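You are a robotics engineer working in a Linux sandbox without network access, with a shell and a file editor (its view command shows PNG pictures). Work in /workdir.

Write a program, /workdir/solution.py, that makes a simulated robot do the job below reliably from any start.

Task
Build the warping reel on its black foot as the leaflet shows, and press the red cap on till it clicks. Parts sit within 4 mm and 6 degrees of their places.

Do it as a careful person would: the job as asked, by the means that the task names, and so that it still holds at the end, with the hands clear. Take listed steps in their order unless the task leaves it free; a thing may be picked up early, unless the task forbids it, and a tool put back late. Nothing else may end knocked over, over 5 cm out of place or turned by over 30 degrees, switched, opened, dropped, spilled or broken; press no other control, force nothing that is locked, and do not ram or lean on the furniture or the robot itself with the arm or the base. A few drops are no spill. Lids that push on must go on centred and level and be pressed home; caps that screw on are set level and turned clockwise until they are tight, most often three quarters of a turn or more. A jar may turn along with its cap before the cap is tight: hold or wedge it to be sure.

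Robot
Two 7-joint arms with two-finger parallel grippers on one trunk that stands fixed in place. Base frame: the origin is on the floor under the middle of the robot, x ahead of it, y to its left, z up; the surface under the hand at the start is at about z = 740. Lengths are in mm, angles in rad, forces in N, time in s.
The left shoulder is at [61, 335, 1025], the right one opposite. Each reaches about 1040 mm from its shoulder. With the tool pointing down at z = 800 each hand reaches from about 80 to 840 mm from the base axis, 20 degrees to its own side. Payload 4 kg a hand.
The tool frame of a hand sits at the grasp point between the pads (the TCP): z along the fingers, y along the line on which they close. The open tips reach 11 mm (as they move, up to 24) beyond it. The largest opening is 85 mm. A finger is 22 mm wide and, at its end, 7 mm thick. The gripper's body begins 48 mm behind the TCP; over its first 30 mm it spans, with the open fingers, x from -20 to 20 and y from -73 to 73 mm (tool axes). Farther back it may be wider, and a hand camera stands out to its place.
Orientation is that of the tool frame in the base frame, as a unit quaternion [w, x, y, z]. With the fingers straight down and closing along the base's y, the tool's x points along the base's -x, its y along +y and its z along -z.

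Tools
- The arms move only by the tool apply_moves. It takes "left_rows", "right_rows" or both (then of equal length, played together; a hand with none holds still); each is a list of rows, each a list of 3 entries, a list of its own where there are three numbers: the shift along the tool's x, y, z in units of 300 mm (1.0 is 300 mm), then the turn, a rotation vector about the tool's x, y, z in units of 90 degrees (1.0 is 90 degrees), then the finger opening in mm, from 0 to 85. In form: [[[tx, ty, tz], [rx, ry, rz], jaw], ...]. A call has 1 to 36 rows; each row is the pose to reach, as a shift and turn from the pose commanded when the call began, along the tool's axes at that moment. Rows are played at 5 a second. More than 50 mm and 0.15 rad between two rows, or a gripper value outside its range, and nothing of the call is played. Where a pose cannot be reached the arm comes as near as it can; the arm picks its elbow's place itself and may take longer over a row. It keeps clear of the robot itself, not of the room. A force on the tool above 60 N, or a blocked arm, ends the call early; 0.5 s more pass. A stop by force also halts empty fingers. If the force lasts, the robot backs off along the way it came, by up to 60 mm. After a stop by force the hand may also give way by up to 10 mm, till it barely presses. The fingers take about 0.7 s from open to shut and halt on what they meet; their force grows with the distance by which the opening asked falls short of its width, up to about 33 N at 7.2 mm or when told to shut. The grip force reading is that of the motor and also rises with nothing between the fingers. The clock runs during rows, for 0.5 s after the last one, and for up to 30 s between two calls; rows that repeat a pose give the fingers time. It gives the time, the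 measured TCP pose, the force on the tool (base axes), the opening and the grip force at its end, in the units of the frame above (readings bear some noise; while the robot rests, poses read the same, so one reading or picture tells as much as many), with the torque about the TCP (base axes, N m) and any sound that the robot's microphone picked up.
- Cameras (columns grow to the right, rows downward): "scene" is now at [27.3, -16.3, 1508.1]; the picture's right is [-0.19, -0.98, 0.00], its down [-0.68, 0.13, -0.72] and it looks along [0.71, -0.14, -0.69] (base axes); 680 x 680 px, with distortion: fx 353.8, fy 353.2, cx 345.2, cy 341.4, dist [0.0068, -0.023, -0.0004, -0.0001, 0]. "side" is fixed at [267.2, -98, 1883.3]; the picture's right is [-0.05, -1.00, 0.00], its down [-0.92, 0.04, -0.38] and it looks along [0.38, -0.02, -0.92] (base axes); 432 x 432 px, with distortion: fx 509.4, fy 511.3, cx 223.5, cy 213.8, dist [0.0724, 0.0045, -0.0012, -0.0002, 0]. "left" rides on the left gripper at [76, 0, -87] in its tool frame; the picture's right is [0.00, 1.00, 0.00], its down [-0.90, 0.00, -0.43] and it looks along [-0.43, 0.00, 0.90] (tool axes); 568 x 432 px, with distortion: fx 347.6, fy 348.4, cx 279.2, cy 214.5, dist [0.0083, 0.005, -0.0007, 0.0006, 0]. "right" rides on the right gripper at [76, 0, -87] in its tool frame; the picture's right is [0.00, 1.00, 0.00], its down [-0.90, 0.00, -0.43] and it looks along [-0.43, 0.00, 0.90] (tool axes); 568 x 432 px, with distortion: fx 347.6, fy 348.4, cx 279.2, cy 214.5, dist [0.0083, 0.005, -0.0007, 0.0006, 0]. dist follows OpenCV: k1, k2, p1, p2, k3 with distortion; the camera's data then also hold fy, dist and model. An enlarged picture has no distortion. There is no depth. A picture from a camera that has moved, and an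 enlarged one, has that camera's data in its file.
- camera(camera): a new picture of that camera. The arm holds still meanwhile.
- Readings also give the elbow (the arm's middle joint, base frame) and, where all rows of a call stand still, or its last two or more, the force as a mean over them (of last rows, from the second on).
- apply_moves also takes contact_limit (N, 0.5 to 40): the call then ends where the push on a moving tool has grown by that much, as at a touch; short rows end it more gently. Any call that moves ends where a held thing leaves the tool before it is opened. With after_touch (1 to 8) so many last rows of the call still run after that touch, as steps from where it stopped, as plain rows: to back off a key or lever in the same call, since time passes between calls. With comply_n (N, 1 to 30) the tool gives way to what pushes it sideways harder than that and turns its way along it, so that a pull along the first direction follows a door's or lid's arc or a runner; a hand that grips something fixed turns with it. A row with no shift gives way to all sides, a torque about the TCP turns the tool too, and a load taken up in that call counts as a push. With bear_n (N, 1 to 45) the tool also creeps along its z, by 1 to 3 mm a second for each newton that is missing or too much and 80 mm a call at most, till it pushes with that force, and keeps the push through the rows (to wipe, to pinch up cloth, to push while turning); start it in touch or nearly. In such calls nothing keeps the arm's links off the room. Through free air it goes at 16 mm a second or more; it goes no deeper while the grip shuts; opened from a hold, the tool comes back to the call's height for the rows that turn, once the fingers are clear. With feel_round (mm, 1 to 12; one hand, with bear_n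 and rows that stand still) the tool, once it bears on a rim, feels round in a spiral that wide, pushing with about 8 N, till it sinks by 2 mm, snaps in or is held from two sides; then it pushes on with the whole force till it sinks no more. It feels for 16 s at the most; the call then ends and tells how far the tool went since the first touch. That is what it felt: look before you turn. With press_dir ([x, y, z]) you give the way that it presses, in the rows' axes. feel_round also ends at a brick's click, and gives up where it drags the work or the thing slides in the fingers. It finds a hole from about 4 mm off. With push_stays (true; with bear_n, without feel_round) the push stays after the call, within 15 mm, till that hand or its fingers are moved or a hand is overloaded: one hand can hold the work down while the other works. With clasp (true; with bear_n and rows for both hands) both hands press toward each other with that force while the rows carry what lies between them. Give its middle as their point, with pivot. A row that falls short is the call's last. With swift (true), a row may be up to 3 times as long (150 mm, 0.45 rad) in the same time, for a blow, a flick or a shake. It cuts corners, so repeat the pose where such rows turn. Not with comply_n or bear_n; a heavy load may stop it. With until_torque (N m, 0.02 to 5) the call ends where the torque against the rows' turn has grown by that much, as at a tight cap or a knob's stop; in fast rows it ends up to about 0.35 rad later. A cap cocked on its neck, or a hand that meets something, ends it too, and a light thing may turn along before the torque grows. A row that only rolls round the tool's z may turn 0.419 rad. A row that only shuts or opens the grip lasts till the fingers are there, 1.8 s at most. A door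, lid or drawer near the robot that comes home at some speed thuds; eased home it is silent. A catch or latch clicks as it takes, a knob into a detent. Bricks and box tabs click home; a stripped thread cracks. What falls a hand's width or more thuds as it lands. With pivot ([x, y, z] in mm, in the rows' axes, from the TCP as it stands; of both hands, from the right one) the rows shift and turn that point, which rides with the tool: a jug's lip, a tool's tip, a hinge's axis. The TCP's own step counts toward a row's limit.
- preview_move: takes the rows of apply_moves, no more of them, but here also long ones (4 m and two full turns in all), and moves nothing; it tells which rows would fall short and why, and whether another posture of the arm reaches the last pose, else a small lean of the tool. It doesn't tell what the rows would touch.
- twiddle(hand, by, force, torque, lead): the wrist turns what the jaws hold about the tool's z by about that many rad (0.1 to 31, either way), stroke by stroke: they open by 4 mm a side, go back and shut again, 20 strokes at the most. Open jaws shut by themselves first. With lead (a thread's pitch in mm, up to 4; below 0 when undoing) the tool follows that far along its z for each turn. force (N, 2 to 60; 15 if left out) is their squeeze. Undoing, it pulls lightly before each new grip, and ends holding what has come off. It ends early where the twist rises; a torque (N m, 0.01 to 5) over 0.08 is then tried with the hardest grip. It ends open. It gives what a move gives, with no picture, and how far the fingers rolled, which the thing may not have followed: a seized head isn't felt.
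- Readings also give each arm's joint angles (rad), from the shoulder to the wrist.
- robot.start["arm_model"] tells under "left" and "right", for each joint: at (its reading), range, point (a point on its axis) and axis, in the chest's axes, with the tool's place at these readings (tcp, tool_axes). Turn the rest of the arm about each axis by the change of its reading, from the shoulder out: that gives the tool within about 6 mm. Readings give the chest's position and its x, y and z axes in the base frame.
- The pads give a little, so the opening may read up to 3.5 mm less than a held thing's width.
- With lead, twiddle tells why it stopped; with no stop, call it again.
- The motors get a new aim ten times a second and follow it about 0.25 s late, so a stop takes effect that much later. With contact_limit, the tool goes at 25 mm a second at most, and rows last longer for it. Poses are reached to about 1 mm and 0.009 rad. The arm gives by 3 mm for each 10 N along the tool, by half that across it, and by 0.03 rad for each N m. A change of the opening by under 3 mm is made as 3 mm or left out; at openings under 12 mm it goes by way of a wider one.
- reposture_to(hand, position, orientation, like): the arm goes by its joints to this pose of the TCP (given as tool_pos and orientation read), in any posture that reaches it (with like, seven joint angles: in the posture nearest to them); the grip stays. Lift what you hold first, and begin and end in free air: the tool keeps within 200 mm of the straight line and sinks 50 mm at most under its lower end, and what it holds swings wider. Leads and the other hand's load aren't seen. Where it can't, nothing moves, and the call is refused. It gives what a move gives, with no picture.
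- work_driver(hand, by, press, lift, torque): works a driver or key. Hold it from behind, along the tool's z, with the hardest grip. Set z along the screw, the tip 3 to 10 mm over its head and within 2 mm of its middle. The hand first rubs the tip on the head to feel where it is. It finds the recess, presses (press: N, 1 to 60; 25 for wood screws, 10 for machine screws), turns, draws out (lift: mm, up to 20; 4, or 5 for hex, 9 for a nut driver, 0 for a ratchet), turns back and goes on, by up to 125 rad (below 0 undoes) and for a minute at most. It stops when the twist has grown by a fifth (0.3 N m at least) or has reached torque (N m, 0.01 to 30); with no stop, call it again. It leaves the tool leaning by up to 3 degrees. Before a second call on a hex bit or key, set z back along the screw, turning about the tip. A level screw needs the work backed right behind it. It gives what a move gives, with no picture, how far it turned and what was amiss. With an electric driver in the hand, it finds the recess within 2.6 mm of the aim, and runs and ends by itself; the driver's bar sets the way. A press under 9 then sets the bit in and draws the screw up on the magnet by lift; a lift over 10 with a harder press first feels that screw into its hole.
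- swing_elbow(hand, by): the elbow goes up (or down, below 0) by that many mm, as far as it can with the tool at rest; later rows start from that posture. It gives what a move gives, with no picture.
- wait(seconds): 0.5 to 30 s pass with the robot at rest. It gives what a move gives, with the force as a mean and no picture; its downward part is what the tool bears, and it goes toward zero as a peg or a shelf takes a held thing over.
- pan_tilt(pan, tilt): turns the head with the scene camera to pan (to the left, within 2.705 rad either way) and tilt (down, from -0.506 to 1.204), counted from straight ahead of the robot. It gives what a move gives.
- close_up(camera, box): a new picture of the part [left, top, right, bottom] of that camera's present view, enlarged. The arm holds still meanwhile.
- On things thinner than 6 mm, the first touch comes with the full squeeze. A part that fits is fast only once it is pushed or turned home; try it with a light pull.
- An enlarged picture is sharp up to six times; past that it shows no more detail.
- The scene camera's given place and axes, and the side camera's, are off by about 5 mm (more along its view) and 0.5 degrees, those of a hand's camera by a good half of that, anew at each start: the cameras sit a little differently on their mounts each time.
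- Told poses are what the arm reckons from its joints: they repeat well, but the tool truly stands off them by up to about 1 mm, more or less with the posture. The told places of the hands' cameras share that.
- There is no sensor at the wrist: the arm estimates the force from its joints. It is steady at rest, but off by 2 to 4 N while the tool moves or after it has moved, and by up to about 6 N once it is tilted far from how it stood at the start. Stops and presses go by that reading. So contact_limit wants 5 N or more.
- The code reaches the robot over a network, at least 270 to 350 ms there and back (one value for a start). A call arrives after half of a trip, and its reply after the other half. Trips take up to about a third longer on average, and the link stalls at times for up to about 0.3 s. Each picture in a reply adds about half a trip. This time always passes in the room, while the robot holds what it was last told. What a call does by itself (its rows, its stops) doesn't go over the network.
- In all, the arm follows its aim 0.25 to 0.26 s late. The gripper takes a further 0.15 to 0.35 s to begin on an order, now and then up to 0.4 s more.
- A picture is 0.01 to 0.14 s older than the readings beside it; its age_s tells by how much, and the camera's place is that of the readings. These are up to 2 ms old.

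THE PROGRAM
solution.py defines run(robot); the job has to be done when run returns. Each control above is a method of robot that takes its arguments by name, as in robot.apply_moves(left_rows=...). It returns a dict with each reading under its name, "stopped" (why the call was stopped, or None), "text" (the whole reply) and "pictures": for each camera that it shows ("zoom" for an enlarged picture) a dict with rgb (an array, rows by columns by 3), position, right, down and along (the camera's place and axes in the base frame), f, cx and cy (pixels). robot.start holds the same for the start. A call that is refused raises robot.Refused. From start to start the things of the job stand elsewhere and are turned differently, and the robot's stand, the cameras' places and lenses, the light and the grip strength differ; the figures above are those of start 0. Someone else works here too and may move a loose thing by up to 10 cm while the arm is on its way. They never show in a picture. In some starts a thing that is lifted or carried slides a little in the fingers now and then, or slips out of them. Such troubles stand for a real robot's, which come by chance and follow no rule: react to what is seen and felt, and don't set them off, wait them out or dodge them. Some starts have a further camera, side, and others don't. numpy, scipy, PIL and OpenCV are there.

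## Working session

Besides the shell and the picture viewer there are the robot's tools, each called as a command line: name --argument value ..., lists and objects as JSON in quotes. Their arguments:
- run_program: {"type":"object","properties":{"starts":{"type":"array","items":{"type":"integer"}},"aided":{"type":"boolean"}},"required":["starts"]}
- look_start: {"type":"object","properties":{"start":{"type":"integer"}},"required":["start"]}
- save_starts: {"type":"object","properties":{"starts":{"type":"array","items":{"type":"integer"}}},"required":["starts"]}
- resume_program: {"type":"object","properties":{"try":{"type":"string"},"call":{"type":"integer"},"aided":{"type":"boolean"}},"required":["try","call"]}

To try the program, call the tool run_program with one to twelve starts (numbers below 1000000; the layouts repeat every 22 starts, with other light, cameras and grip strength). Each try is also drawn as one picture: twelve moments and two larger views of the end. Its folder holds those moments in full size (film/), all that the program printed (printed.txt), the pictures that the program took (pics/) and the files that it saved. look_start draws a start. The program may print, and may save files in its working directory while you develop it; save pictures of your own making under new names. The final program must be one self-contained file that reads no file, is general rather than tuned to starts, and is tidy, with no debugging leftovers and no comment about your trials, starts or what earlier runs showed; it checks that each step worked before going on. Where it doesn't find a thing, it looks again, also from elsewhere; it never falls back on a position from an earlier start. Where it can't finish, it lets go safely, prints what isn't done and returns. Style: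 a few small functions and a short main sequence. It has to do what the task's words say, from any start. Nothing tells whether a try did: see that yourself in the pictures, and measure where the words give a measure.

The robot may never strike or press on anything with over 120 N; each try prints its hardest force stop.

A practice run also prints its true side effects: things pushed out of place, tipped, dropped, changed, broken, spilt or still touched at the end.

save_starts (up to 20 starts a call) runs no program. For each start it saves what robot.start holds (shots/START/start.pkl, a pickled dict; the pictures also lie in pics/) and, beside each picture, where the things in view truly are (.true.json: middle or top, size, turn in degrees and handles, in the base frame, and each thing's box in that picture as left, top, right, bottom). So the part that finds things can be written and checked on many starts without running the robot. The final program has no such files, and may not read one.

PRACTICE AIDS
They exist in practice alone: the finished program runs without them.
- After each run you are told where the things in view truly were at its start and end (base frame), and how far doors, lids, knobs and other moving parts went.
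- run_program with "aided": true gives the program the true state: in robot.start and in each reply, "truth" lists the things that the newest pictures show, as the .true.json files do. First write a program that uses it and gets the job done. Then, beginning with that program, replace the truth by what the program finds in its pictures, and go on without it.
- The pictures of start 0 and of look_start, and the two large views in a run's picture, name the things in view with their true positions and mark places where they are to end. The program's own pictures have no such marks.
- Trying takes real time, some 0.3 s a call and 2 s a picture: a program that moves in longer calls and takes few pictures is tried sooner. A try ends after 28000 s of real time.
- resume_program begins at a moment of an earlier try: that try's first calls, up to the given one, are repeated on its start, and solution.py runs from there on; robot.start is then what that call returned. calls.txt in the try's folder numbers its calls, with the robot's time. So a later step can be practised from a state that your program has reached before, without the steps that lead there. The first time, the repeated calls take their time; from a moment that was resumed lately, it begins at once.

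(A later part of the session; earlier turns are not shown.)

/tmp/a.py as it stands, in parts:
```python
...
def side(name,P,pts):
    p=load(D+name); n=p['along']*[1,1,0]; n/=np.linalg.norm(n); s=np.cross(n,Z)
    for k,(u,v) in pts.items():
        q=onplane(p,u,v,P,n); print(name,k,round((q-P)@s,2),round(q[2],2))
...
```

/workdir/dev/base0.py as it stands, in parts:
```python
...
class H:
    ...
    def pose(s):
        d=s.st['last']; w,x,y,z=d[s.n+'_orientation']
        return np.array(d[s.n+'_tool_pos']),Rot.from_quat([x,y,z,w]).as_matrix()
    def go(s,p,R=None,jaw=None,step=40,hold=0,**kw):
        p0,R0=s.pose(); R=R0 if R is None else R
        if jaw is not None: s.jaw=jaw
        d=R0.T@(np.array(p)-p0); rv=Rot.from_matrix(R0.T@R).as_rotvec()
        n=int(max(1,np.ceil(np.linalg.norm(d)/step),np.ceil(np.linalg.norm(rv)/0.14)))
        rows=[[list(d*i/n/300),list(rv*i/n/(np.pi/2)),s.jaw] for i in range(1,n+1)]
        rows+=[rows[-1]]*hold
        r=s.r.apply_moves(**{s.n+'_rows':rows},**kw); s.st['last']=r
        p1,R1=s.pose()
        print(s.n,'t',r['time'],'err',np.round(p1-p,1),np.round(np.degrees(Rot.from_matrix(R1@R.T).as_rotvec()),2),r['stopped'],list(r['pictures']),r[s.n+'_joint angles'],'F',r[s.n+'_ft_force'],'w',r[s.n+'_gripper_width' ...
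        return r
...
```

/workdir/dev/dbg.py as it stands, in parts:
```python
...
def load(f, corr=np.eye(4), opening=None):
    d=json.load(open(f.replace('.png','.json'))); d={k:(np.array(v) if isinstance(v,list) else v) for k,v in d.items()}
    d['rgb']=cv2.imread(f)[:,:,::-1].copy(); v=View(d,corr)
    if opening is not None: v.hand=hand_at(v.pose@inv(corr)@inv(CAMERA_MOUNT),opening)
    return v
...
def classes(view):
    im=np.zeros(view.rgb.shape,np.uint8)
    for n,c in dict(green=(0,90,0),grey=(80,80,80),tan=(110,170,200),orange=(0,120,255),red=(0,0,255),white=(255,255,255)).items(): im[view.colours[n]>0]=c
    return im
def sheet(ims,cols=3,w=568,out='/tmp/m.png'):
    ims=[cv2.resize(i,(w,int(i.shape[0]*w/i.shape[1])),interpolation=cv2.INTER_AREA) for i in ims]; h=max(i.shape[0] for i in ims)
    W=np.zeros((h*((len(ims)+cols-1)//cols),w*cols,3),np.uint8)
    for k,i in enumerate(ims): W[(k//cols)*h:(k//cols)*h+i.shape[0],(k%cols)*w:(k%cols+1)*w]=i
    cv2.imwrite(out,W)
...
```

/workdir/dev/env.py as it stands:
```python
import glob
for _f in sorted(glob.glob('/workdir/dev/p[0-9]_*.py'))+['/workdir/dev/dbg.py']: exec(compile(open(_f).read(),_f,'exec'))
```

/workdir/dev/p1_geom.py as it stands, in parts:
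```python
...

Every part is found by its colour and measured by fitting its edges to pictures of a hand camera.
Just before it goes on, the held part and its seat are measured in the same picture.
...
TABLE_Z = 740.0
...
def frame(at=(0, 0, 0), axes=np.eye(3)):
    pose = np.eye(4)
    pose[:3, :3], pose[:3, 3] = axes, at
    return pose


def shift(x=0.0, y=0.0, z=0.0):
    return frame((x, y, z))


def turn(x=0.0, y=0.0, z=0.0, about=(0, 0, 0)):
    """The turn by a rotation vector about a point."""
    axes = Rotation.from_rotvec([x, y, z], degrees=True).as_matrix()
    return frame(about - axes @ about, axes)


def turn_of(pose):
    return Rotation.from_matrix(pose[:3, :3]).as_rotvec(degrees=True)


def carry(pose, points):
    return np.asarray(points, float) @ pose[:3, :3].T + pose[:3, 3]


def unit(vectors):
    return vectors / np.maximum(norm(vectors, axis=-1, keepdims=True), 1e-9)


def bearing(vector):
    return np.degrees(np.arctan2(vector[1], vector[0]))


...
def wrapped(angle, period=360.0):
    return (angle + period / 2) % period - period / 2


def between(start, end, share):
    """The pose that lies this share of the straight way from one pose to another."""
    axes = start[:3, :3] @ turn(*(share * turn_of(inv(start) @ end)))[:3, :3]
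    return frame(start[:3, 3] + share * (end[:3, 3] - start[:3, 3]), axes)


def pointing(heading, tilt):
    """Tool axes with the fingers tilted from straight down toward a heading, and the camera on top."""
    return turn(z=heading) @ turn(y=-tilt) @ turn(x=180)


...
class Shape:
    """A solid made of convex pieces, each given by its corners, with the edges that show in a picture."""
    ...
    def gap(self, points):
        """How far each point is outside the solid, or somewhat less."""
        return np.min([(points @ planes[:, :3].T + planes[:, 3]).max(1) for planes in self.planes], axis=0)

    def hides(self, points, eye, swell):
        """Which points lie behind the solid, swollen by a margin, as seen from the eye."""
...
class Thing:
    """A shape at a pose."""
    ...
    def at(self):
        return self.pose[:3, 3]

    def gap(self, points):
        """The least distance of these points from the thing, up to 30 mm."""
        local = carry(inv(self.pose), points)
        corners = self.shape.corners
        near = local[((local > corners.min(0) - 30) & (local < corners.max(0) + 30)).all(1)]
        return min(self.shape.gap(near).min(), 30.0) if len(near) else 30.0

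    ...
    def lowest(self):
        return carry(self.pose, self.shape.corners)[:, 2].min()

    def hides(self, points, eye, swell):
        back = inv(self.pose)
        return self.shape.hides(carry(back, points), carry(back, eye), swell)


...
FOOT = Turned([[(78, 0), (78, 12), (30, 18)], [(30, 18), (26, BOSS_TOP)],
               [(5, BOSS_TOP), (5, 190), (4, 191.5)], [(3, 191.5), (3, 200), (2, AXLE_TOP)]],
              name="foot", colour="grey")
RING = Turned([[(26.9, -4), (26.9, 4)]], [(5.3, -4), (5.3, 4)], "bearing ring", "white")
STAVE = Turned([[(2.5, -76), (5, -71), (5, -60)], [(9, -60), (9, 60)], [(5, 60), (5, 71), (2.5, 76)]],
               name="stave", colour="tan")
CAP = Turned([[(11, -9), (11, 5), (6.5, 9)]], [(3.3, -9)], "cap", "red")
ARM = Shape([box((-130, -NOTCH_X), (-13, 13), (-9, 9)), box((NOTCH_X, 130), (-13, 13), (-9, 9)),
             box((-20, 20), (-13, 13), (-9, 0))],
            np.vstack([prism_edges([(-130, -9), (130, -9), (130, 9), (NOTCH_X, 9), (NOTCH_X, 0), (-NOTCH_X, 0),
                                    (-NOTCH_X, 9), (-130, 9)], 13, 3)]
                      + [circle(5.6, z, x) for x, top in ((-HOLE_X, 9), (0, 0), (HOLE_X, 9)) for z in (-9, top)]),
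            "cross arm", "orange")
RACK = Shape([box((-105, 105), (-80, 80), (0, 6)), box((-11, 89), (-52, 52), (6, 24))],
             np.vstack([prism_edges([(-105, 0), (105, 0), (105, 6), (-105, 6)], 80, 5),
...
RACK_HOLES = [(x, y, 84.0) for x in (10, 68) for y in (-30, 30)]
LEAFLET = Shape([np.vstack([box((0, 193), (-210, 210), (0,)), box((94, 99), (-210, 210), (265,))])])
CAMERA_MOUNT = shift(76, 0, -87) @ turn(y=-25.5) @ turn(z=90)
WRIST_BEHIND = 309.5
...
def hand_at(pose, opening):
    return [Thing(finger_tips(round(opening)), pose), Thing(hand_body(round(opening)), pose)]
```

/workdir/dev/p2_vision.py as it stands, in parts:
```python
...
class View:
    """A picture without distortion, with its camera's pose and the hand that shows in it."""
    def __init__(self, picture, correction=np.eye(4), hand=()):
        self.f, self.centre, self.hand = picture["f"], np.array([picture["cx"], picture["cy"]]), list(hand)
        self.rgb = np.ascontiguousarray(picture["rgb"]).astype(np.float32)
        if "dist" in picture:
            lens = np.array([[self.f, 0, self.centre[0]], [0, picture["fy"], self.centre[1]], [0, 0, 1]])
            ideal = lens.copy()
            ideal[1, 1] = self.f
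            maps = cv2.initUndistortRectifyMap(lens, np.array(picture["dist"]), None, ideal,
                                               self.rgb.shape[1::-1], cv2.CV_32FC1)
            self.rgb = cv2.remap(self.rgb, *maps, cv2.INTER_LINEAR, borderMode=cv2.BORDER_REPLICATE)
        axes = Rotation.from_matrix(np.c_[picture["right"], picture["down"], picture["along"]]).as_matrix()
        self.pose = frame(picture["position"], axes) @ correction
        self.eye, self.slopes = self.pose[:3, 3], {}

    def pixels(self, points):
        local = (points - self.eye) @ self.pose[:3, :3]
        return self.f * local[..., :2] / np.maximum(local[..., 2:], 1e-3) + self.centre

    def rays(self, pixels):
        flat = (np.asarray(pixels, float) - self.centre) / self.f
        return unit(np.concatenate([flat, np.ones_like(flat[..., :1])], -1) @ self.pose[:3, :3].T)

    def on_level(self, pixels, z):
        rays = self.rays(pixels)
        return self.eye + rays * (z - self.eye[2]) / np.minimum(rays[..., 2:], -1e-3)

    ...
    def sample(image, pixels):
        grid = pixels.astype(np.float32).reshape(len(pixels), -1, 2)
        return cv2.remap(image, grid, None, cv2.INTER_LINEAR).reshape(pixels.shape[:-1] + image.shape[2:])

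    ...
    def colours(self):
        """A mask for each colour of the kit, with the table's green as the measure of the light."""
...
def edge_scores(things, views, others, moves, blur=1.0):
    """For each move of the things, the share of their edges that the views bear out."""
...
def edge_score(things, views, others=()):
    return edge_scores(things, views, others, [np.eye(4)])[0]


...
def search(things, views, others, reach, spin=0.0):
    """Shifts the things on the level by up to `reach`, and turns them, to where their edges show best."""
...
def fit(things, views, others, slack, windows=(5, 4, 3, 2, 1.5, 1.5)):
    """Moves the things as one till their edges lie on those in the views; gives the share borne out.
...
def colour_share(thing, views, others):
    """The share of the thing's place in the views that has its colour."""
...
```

```bash
cd /workdir; python3 - <<'EOF'
s=open('dev/p2_vision.py').read()
s=s.replace('''self.f, self.centre, self.hand = picture["f"], np.array([picture["cx"], picture["cy"]]), list(hand)''','''self.f, self.centre, self.hand = picture["f"], np.array([picture["cx"], picture["cy"]]) - 0.5, list(hand)''')
open('dev/p2_vision.py','w').write(s)
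EOF
cat > dev/p3_find.py <<'EOF'
# ---------------------------------------------------------------- finding things in pictures

def flat_map(view, mask, z, centre, half, cell):
    """A mask laid out on a level plane round a centre (rows along x), and the place of each cell."""
    xs, ys = (np.arange(-h, h + 1, cell) + c for h, c in zip(half, centre))
    places = np.dstack([*np.meshgrid(xs, ys, indexing="ij"), np.full((len(xs), len(ys)), z)])
    return view.sample(mask, view.pixels(places)), places


def blobs(mask):
    """The mask's patches as arrays of (column, row), the largest first."""
    count, labels, stats, _ = cv2.connectedComponentsWithStats((mask > 0.5).astype(np.uint8))
    order = 1 + np.argsort(-stats[1:, cv2.CC_STAT_AREA])
    return [np.argwhere(labels == k)[:, ::-1] for k in order[:25] if stats[k, cv2.CC_STAT_AREA] > 12]


def unexplained(view, colour, known):
    """The pixels of a colour that are not those of a known thing of that colour, or of the leaflet."""
    mask = view.colours[colour].copy()
    cover = np.zeros(mask.shape, np.uint8)
    for thing in known:
        for piece in thing.shape.pieces if thing.shape.colour in (colour, "") else ():
            outline = cv2.convexHull(np.clip(view.pixels(carry(thing.pose, piece)), -9000, 9000).astype(np.int32))
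            cv2.fillConvexPoly(cover, outline, 1)
    return mask * (cv2.dilate(cover, np.ones((5, 5), np.uint8)) == 0)


def table_outline(view):
    """The pixels that show the table or what is on it."""
    green, places = flat_map(view, view.colours["green"], TABLE_Z, (650, 0), (450, 900), 4)
    patches = blobs(cv2.erode(green, np.ones((3, 3), np.uint8)))
    cells = np.vstack([patch for patch in patches if len(patch) > len(patches[0]) / 20])
    return cv2.convexHull(places[cells[:, 1], cells[:, 0], :2].astype(np.float32))


def on_table(table, point):
    return cv2.pointPolygonTest(table, (float(point[0]), float(point[1])), True) > 5


def find_foot(view):
    """The black foot: the round dark patch whose edges fit best."""
    dark, places = flat_map(view, view.colours["grey"], TABLE_Z + 12, (650, 0), (330, 550), 3)
    x, y = np.mgrid[-34:35, -34:35] * 3.0
    inside, around = np.hypot(x, y) < 72, (np.hypot(x, y) > 86) & (np.hypot(x, y) < 102)
    green = flat_map(view, view.colours["green"], TABLE_Z + 12, (650, 0), (330, 550), 3)[0]
    match = cv2.filter2D(dark, -1, inside / inside.sum()) * cv2.filter2D(green, -1, around / around.sum())
    foot = Thing(FOOT, shift(*places[np.unravel_index(match.argmax(), match.shape)][:2], TABLE_Z))
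    search([foot], [view], [], 12)
    return foot if match.max() > 0.3 and fit([foot], [view], [], (5, 5, 0, 0, 0, 0)) > 0.3 else None


def find_leaflet(view, foot):
    """The leaflet, from the lower edge of the large pale patch behind the foot."""
    pale = np.maximum(view.colours["white"], view.colours["grey"])
    pale, places = flat_map(view, pale, TABLE_Z, foot.at[:2] + (290, 0), (200, 450), 2)
    pale = cv2.morphologyEx(cv2.morphologyEx(pale, cv2.MORPH_CLOSE, np.ones((5, 5))), cv2.MORPH_OPEN, np.ones((7, 7)))
    patches = blobs(pale)
    if not patches:
        return None
    hull = cv2.convexHull(places[patches[0][:, 1], patches[0][:, 0], :2].astype(np.float32))
    hull = cv2.approxPolyDP(hull, 6, True)[:, 0]
    sides = [(a, b) for a, b in zip(hull, np.roll(hull, 1, 0)) if abs(a[1] - b[1]) > 250]
    if not sides:
        return None
    a, b = min(sides, key=lambda side: side[0][0] + side[1][0])
    return Thing(LEAFLET, shift(*(a + b) / 2, TABLE_Z) @ turn(z=wrapped(bearing(a - b) + 90, 180)))


def best_bars(view, mask, z, length, width, least):
    """Where bars of this size lie on a level, as far as the mask tells: their poses, the clearest first."""
    cell = 2.0
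    covered = view.on_level(np.argwhere(mask > 0.5)[::7, ::-1], z)
    covered = covered[(np.abs(covered[:, :2] - (650, 0)) < (420, 800)).all(1)]
    if len(covered) < 10:
        return []
    centre, half = (covered.min(0) + covered.max(0))[:2] / 2, np.ptp(covered, axis=0)[:2] / 2 + 30
    level, places = flat_map(view, mask, z, centre, half, cell)
    unseen = 1 - flat_map(view, np.ones_like(mask), z, centre, half, cell)[0]
    level += 0.4 * unseen
    x, y = np.mgrid[-75:76, -75:76] * cell
    yaws, matches = np.arange(-90, 90, 2.5), []
    for yaw in np.radians(yaws):
        along, across = np.abs(x * np.cos(yaw) + y * np.sin(yaw)), np.abs(y * np.cos(yaw) - x * np.sin(yaw))
        bar = (along < length / 2) & (across < width / 2)
        rim = (along < length / 2 + 14) & (across < width / 2 + 12) & ~bar
        kernel = (bar / bar.sum() - 0.5 * rim / rim.sum()).astype(np.float32)
        matches.append(cv2.filter2D(level, -1, kernel, borderType=cv2.BORDER_CONSTANT))
    yaw_at, match = yaws[np.argmax(matches, 0)], np.max(matches, 0)
    poses = []
    while match.max() > least and len(poses) < 6:
        cell_at = np.unravel_index(match.argmax(), match.shape)
        poses.append(frame(places[cell_at]) @ turn(z=yaw_at[cell_at]))
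        local = np.abs(carry(inv(poses[-1]), places))
        match[(local[..., 0] < length * 0.6) & (local[..., 1] < width)] = 0
    return poses


def best_of(guesses, views, others, slack, reach, judge=edge_score):
    """Fits each guess, and gives the one that the views bear out best, with its score."""
    for guess in guesses:
        search([guess], views, others, reach)
        fit([guess], views, others, slack)
    scores = [judge([guess], views, others) for guess in guesses]
    return guesses[np.argmax(scores)], max(scores)


def notch_score(arms, views, others):
    """Like the edge score, with as much weight on the middle of an arm as on all of it."""
    return (edge_score(arms, views, others) + edge_score([Thing(ARM_MIDDLE, arms[0].pose)], views, others)) / 2


def spot_arms(views, known):
    poses = best_bars(views[0], unexplained(views[0], "orange", known), TABLE_Z + 21, 260, 28, 0.5)
    rough = [Thing(ARM, pose @ shift(z=-6)) for pose in poses]
    slack = (4, 4, 4, 1.5, 1.5, 3) if len(views) > 1 else (4, 4, 0, 0, 0, 3)
    for arm in list(rough):
        others = known + [other for other in rough if other is not arm]
        guesses = [Thing(ARM, arm.pose @ shift(z=2 * (roll % 180 > 0)) @ turn(x=roll)) for roll in (0, 180, 90, 270)]
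        best, score = best_of(guesses, views, others, slack, 8, notch_score)
        arm.pose = best.pose
        if score < 0.35 or colour_share(arm, views, others) < 0.5:
            rough.remove(arm)
    return rough


def round_patches(view, shape, known, area):
    """The places of patches of the shape's colour that are about as large as it is."""
    for patch in blobs(unexplained(view, shape.colour, known)):
        place = view.on_level(patch.mean(0), TABLE_Z + 11)
        if 0.25 < len(patch) * (norm(place - view.eye) / view.f) ** 2 / area < 1.8:
            yield place


def spot_ring(views, known):
    slack = (4, 4, 5, 10, 10, 0) if len(views) > 1 else (4, 4, 0, 0, 0, 0)
    guesses = [Thing(RING, frame(place)) for place in round_patches(views[0], RING, known, 2300)][:4]
    if not guesses:
        return []
    ring = best_of(guesses, views, known, slack, 14)[0]
    return [ring] if fit([ring], views, known, slack) > 0.45 and colour_share(ring, views, known) > 0.45 else []


def spot_cap(views, known):
    """The cap may lie any way up, so many attitudes are tried."""
    places = list(round_patches(views[0], CAP, known, 420))
    if not places or len(views) == 1:
        return [Thing(CAP, frame(place)) for place in places[:1]]
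    centres = []
    for view in views:
        patches = [patch.mean(0) for patch in blobs(unexplained(view, "red", known)) if len(patch) > 100]
        centres.append(min(patches, key=lambda pixel: norm(pixel - view.pixels(places[0])), default=None))
    if any(centre is None for centre in centres):
        return []
    across = [np.eye(3) - np.outer(*[view.rays(centre)] * 2) for view, centre in zip(views, centres)]
    place = np.linalg.solve(sum(across), sum(plane @ view.eye for plane, view in zip(across, views)))
    leans = [(0, 0), (180, 0)] + [(tilt, heading) for tilt, step in ((25, 60), (50, 40), (88, 24), (150, 60))
                                  for heading in range(0, 360, step)]
    guesses = [Thing(CAP, frame(place) @ turn(z=heading) @ turn(y=tilt)) for tilt, heading in leans]
    guesses.sort(key=lambda cap: -edge_scores([cap], views, known, [np.eye(4)], 2.0)[0])
    cap = best_of(guesses[:8], views, known, (2, 2, 2, 20, 20, 20), 1.5)[0]
    return [cap] if colour_share(cap, views, known) > 0.5 else []


def spot_rack(views, known):
    """The stave rack: a pale wooden plate that the arms don't lie on."""
    view = views[0]
    wood = cv2.morphologyEx(unexplained(view, "tan", known), cv2.MORPH_OPEN, np.ones((3, 3)))
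    poses = best_bars(view, wood, TABLE_Z + 6, 210, 160, 0.5)[:2]
    guesses = [Thing(RACK, pose @ shift(z=-6) @ turn(z=yaw)) for pose in poses for yaw in (0, 90, 180, 270)]
    if not guesses:
        return []
    for guess in guesses:
        search([guess], views, known, 20, 12)
    rack, score = best_of(guesses, views, known, (4, 4, 0, 0, 0, 3), 4)
    return [rack] if score > 0.35 else []


def staves_in(rack, views, known):
    """The staves that stand in the rack."""
    staves = [Thing(STAVE, rack.pose @ shift(*hole)) for hole in RACK_HOLES]
    for stave in list(staves):
        others = known + [rack] + [other for other in staves if other is not stave]
        if fit([stave], views, others, (1, 1, 1, 1, 1, 0)) < 0.4:
            staves.remove(stave)
    return staves


EOF
python3 - <<'EOF'
s=open('/workdir/dev/p1_geom.py').read()
s=s.replace('''RACK = Shape(''','''ARM_MIDDLE = Shape(ARM.pieces, ARM.sharp_edges[np.abs(ARM.sharp_edges[:, 0]) < 15])
RACK = Shape(''')
open('/workdir/dev/p1_geom.py','w').write(s)
EOF
cat > dev/p4_hand.py <<'EOF'
# ---------------------------------------------------------------- the hands

class Trouble(Exception):
    """A step went wrong, and has to be tried afresh."""


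class Hand:
    """One arm with its gripper and its camera. Both hands share the newest readings."""

    def __init__(self, robot, name, readings):
        self.robot, self.name, self.readings = robot, name, readings
        self.side = 1 if name == "left" else -1
        self.shoulder = np.array(readings["chest position"]) + robot.start["arm_model"][name]["point"][1]
        self.aim, self.opening = self.pose, 85.0
        self.correction = np.eye(4)
        self.held, self.grip = None, None
        self.rest = shift(400, 560 * self.side, 1030) @ pointing(30 * self.side, 15)

    @property
    def pose(self):
        w, x, y, z = self.readings[self.name + "_orientation"]
        return frame(self.readings[self.name + "_tool_pos"], Rotation.from_quat([x, y, z, w]).as_matrix())

    @property
    def width(self):
        return self.readings[self.name + "_gripper_width"]

    def note(self, reply):
        self.readings.update(reply)
        if self.held:
            self.held.pose = self.pose @ self.grip
        return reply

    def play(self, poses, **options):
        """Plays the poses as rows; tells whether they ran to the end."""
        rows = []
        for pose in poses:
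            way = inv(self.aim) @ pose
            rows.append([list(way[:3, 3] / 300), list(turn_of(way) / 90), float(self.opening)])
        reply = self.note(self.robot.apply_moves(**{self.name + "_rows": rows}, **options))
        miss = inv(poses[-1]) @ self.pose
        arrived = not reply["stopped"] and norm(miss[:3, 3]) < 5 and norm(turn_of(miss)) < 3
        if arrived and "bear_n" not in options:
            self.aim = poses[-1]
        else:
            self.aim = frame(self.pose[:3, 3], poses[-1][:3, :3]) if norm(turn_of(miss)) < 1 else self.pose
        return arrived

    def move(self, target, step=45.0, **options):
        """Moves straight to a pose, starting and ending softly; tells whether it got there."""
        start, way = self.aim, inv(self.aim) @ target
        count = int(np.ceil(1.57 * max(norm(way[:3, 3]) / step, norm(turn_of(way)) / 8, 0.5)))
        shares = (1 - np.cos(np.pi * np.arange(1, count + 1) / count)) / 2
        poses = [between(start, target, share) for share in shares]
        return all(self.play(poses[k:k + 36], **options) for k in range(0, count, 36))

    def feel(self, way, force, speed=25.0):
        """Shifts along a vector till the push grows by a force; tells whether the way was free."""
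        count = min(int(np.ceil(norm(way) / (speed / 5))), 36)
        return self.play([shift(*way * (k + 1) / count) @ self.aim for k in range(count)], contact_limit=force)

    def settle(self, target, within=0.35):
        """Corrects what the arm's joints leave over, till the measured pose is the target."""
        for gain in (1.0, 0.8, 0.7, 0.7, 0.6):
            miss = inv(self.pose) @ target
            if norm(miss[:3, 3]) < within and norm(turn_of(miss)) < 0.4:
                return
            self.play([between(self.aim, self.aim @ miss, gain)] * 2)

    def set_fingers(self, opening):
        self.opening = opening
        self.play([self.aim] * 3)

    def reaches(self, pose):
        wrist = pose[:3, 3] - WRIST_BEHIND * pose[:3, 2] - self.shoulder
        facing = abs(wrapped(bearing(pose[:3, 1]) + 90 - bearing(wrist)))
        return 280 < norm(wrist) < 718 and wrist[0] > 150 and facing < 150 and unit(wrist) @ pose[:3, 2] > -0.55

    def outward(self, point):
        """The heading from the shoulder to a point."""
        return bearing(point - self.shoulder)

    def clearance(self, pose, things, opening=None, loaded=True):
        """The least distance of the hand at a pose, and of what it holds, from the things and the table."""
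        parts = hand_at(pose, self.width if opening is None else opening)
        if self.held and loaded:
            parts.append(Thing(self.held.shape, pose @ self.grip))
        return min(min(part.clearance(things), part.lowest() - TABLE_Z) for part in parts)

    def raised(self, pose, height):
        """The pose lifted to a height, and drawn in as far as the arm's reach requires."""
        pose = shift(z=max(height - pose[2, 3], 0)) @ pose
        inward = unit((self.shoulder - pose[:3, 3] + WRIST_BEHIND * pose[:3, 2]) * (1, 1, 0))
        drawn = (shift(*inward * way) @ pose for way in range(0, 200, 10))
        return next((near for near in drawn if self.reaches(near)), pose)

    def route(self, target, things):
        """A way to the target, straight or up, across and down, that keeps clear of the things."""
        start = self.aim
        ends = [self.clearance(pose, things) for pose in (start, target)]

        def free(a, b, margin):
            way = inv(a) @ b
            count = int(max(norm(way[:3, 3]) / 15, norm(turn_of(way)) / 4)) + 2
            poses = [between(a, b, k / count) for k in range(1, count)]
            return (all(self.reaches(pose) for pose in poses[1:]) or not self.reaches(a)) and \
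                all(self.clearance(pose, things) > margin for pose in poses)

        near = norm(start[:3, 3] - target[:3, 3]) < 130
        if near and free(start, target, min(*ends, 16) - 1.5):
            return [target]
        for height in (850, 890, 930, 975, 1010, 1050, 1090, 1130) if self.held else (980, 1020, 1060, 930, 880):
            over, above = self.raised(start, height), self.raised(target, height)
            if (free(over, above, 16) and free(start, over, min(ends[0], 10) - 1.5)
                    and free(above, target, min(ends[1], 10) - 1.5)):
                return [over, above, target]
        raise Trouble("no free way for the " + self.name + " hand")

    def travel(self, target, things):
        for pose in self.route(target, things):
            if not np.allclose(pose, self.aim, atol=1e-3) and not self.move(pose):
                raise Trouble(f"the {self.name} hand was held up on its way")

    def straighten(self):
        """Goes to the rest pose by the joints, with the elbow up and the wrist unwound."""
        x, y, z, w = Rotation.from_matrix(self.rest[:3, :3]).as_quat()
        posture = [-0.6, 0.1, 0.0, 1.9, 0.0, 0.85, 0.0]
        if np.abs(np.array(self.readings[self.name + "_joint angles"]) - posture).max() > 0.45:
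            self.note(self.robot.reposture_to(hand=self.name, position=list(self.rest[:3, 3]),
                                              orientation=[w, x, y, z], like=posture))
            self.aim = self.pose

    def park(self, things):
        self.travel(self.rest, things)
        self.straighten()

    def camera_pose(self, pose):
        return pose @ CAMERA_MOUNT @ self.correction

    def view(self, around=None, radius=0.0):
        """A picture from the hand's camera: whole, or enlarged to show a radius round a point."""
        if around is None:
            picture = self.robot.camera(camera=self.name)["pictures"][self.name]
        else:
            part = zoom_box(self.robot.start["pictures"][self.name], self.camera_pose(self.pose), around, radius)
            picture = self.robot.close_up(camera=self.name, box=part)["pictures"]["zoom"]
        return View(picture, self.correction, hand_at(self.pose, self.width))

    def viewpoint(self, point, things, distances, tilts=(28, 40, 15, 55), swing=0.0, sidestep=0.0):
        """A pose from which the camera sees the point, and from which it can step to either side."""
        for distance, tilt, off in product(distances, tilts, (0, 25, -25, 50, -50, 80, -80)):
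            pose = pointing(self.outward(point) + swing + off, tilt)
            camera = self.camera_pose(pose)
            pose[:3, 3] = point - camera[:3, 3] - distance * unit(camera[:3, 2] - 0.1 * camera[:3, 1])
            stands = [pose @ shift(y=y) for y in {-sidestep, sidestep}]
            if all(self.reaches(stand) and self.clearance(stand, things) > 20 and not any(
                    thing.hides(np.array([point]), self.camera_pose(stand)[:3, 3], 6)[0] for thing in things
                    if thing.gap([point]) > 8) for stand in stands):
                return pose
        raise Trouble(f"the {self.name} hand finds no place to look from")


def zoom_box(picture, camera_pose, point, radius):
    """The part of a camera's picture that shows a radius round a point."""
    size = np.array(picture["rgb"].shape[1::-1])
    local = carry(inv(camera_pose), point)
    half = size / 2 * np.clip(picture["f"] * radius / local[2] / (size[1] / 2), 1 / 6, 1)
    middle = np.clip(picture["f"] * local[:2] / local[2] + (picture["cx"], picture["cy"]), half, size - half)
    return [int(round(value)) for value in (*(middle - half), *(middle + half))]


EOF
cat > /tmp/t3.py <<'EOF'
exec(open('/workdir/dev/env.py').read())
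import pickle,time
ims=[]
for s in range(20):
    d=pickle.load(open(f'shots/{s}/start.pkl','rb')); v=View(d['pictures']['scene'])
    T={}
    for f in glob.glob(f'shots/{s}/pics/*.true.json'):
        for t in json.load(open(f))['things']: T[t['name']]=t['centre']
    t0=time.time(); foot=find_foot(v); leaf=foot and find_leaflet(v,foot); tb=table_outline(v)
    print(s,foot and np.round(foot.at[:2]),T.get('reel foot'),leaf and (np.round(leaf.at[:2]),round(bearing(leaf.pose[:3,0]))),leaf and np.round(carry(inv(leaf.pose),foot.at)),tb.min(0),tb.max(0),round(time.time()-t0,1))
    if s in (0,3,5,9,11,17): ims.append(classes(v)[180:560])
sheet(ims,3,560)
EOF
python3 /tmp/t3.py
```

```text
0 [ 687. -141.] [694.0, -137.0, 841.0] (array([ 853., -113.]), 0) [-166.  -28.   -0.] [[ 280. -816.]] [[1056.  596.]] 0.4
1 [617. -41.] [621.0, -50.0, 841.0] (array([757., -93.]), -2) [-141.   48.    0.] [[ 200. -748.]] [[972. 672.]] 0.3
2 [ 661. -187.] [649.0, -177.0, 841.0] (array([ 880., -157.]), 0) [-219.  -31.    0.] [[ 288. -884.]] [[1088.  556.]] 0.3
3 [697.  -6.] [695.0, -2.0, 841.0] (array([ 855., -149.]), 2) [-154.  147.    0.] [[ 288. -760.]] [[1076.  652.]] 0.3
4 [664.  38.] [668.0, 32.0, 841.0] (array([823.,  63.]), 7) [-161.   -4.   -0.] [[ 288. -692.]] [[1068.  716.]] 0.4
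5 [671. -91.] [671.0, -93.0, 841.0] (array([ 808., -186.]), -1) [-138.   93.   -0.] [[ 236. -864.]] [[1024.  560.]] 0.4
6 [ 605. -113.] None (array([819., -95.]), 1) [-214.  -14.    0.] [[ 236. -820.]] [[1032.  604.]] 0.4
7 [629.  31.] [634.0, 35.0, 841.0] (array([800., -13.]), -2) [-172.   39.    0.] [[ 232. -668.]] [[1008.  744.]] 0.4
8 [674.  41.] [688.0, 30.0, 841.0] (array([805.,  55.]), 1) [-131.  -11.   -0.] [[ 224. -652.]] [[1008.  764.]] 0.4
9 [678.  17.] [673.0, 16.0, 841.0] (array([820.,  52.]), 2) [-143.  -31.    0.] [[ 236. -664.]] [[1032.  776.]] 0.4
10 [ 598. -153.] None (array([809.,  18.]), -14) [-162. -218.    0.] [[ 200. -880.]] [[976. 556.]] 0.4
11 [657.  52.] [661.0, 52.0, 841.0] (array([844., -88.]), 3) [-179.  150.   -0.] [[ 284. -664.]] [[1064.  756.]] 0.4
12 [545. -23.] [545.0, -25.0, 841.0] (array([ 762., -109.]), -1) [-218.   83.    0.] [[ 200. -760.]] [[960. 664.]] 0.3
13 [634. -28.] [635.0, -22.0, 841.0] (array([1124.,  -66.]), 0) [-490.   38.    0.] [[ 236. -764.]] [[1020.  656.]] 0.4
14 [ 681. -107.] [692.0, -118.0, 841.0] (array([ 853., -106.]), -1) [-172.   -3.    0.] [[ 284. -780.]] [[1056.  620.]] 0.4
15 [666.  -5.] None (array([810.,   5.]), 1) [-144.   -9.   -0.] [[ 236. -704.]] [[1012.  708.]] 0.4
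16 [ 581. -201.] [581.0, -207.0, 841.0] (array([ 722., -245.]), 19) [-120.   87.    0.] [[ 200. -860.]] [[980. 572.]] 0.4
17 [682. -89.] [683.0, -86.0, 841.0] (array([800., -81.]), -1) [-118.   -9.   -0.] [[ 240. -800.]] [[1024.  604.]] 0.4
18 [553. -66.] None (array([754., -63.]), 1) [-201.    0.   -0.] [[ 200. -756.]] [[968. 664.]] 0.3
19 [686. -44.] [686.0, -42.0, 841.0] (array([815., -11.]), 0) [-129.  -34.    0.] [[ 236. -712.]] [[1024.  708.]] 0.3
```

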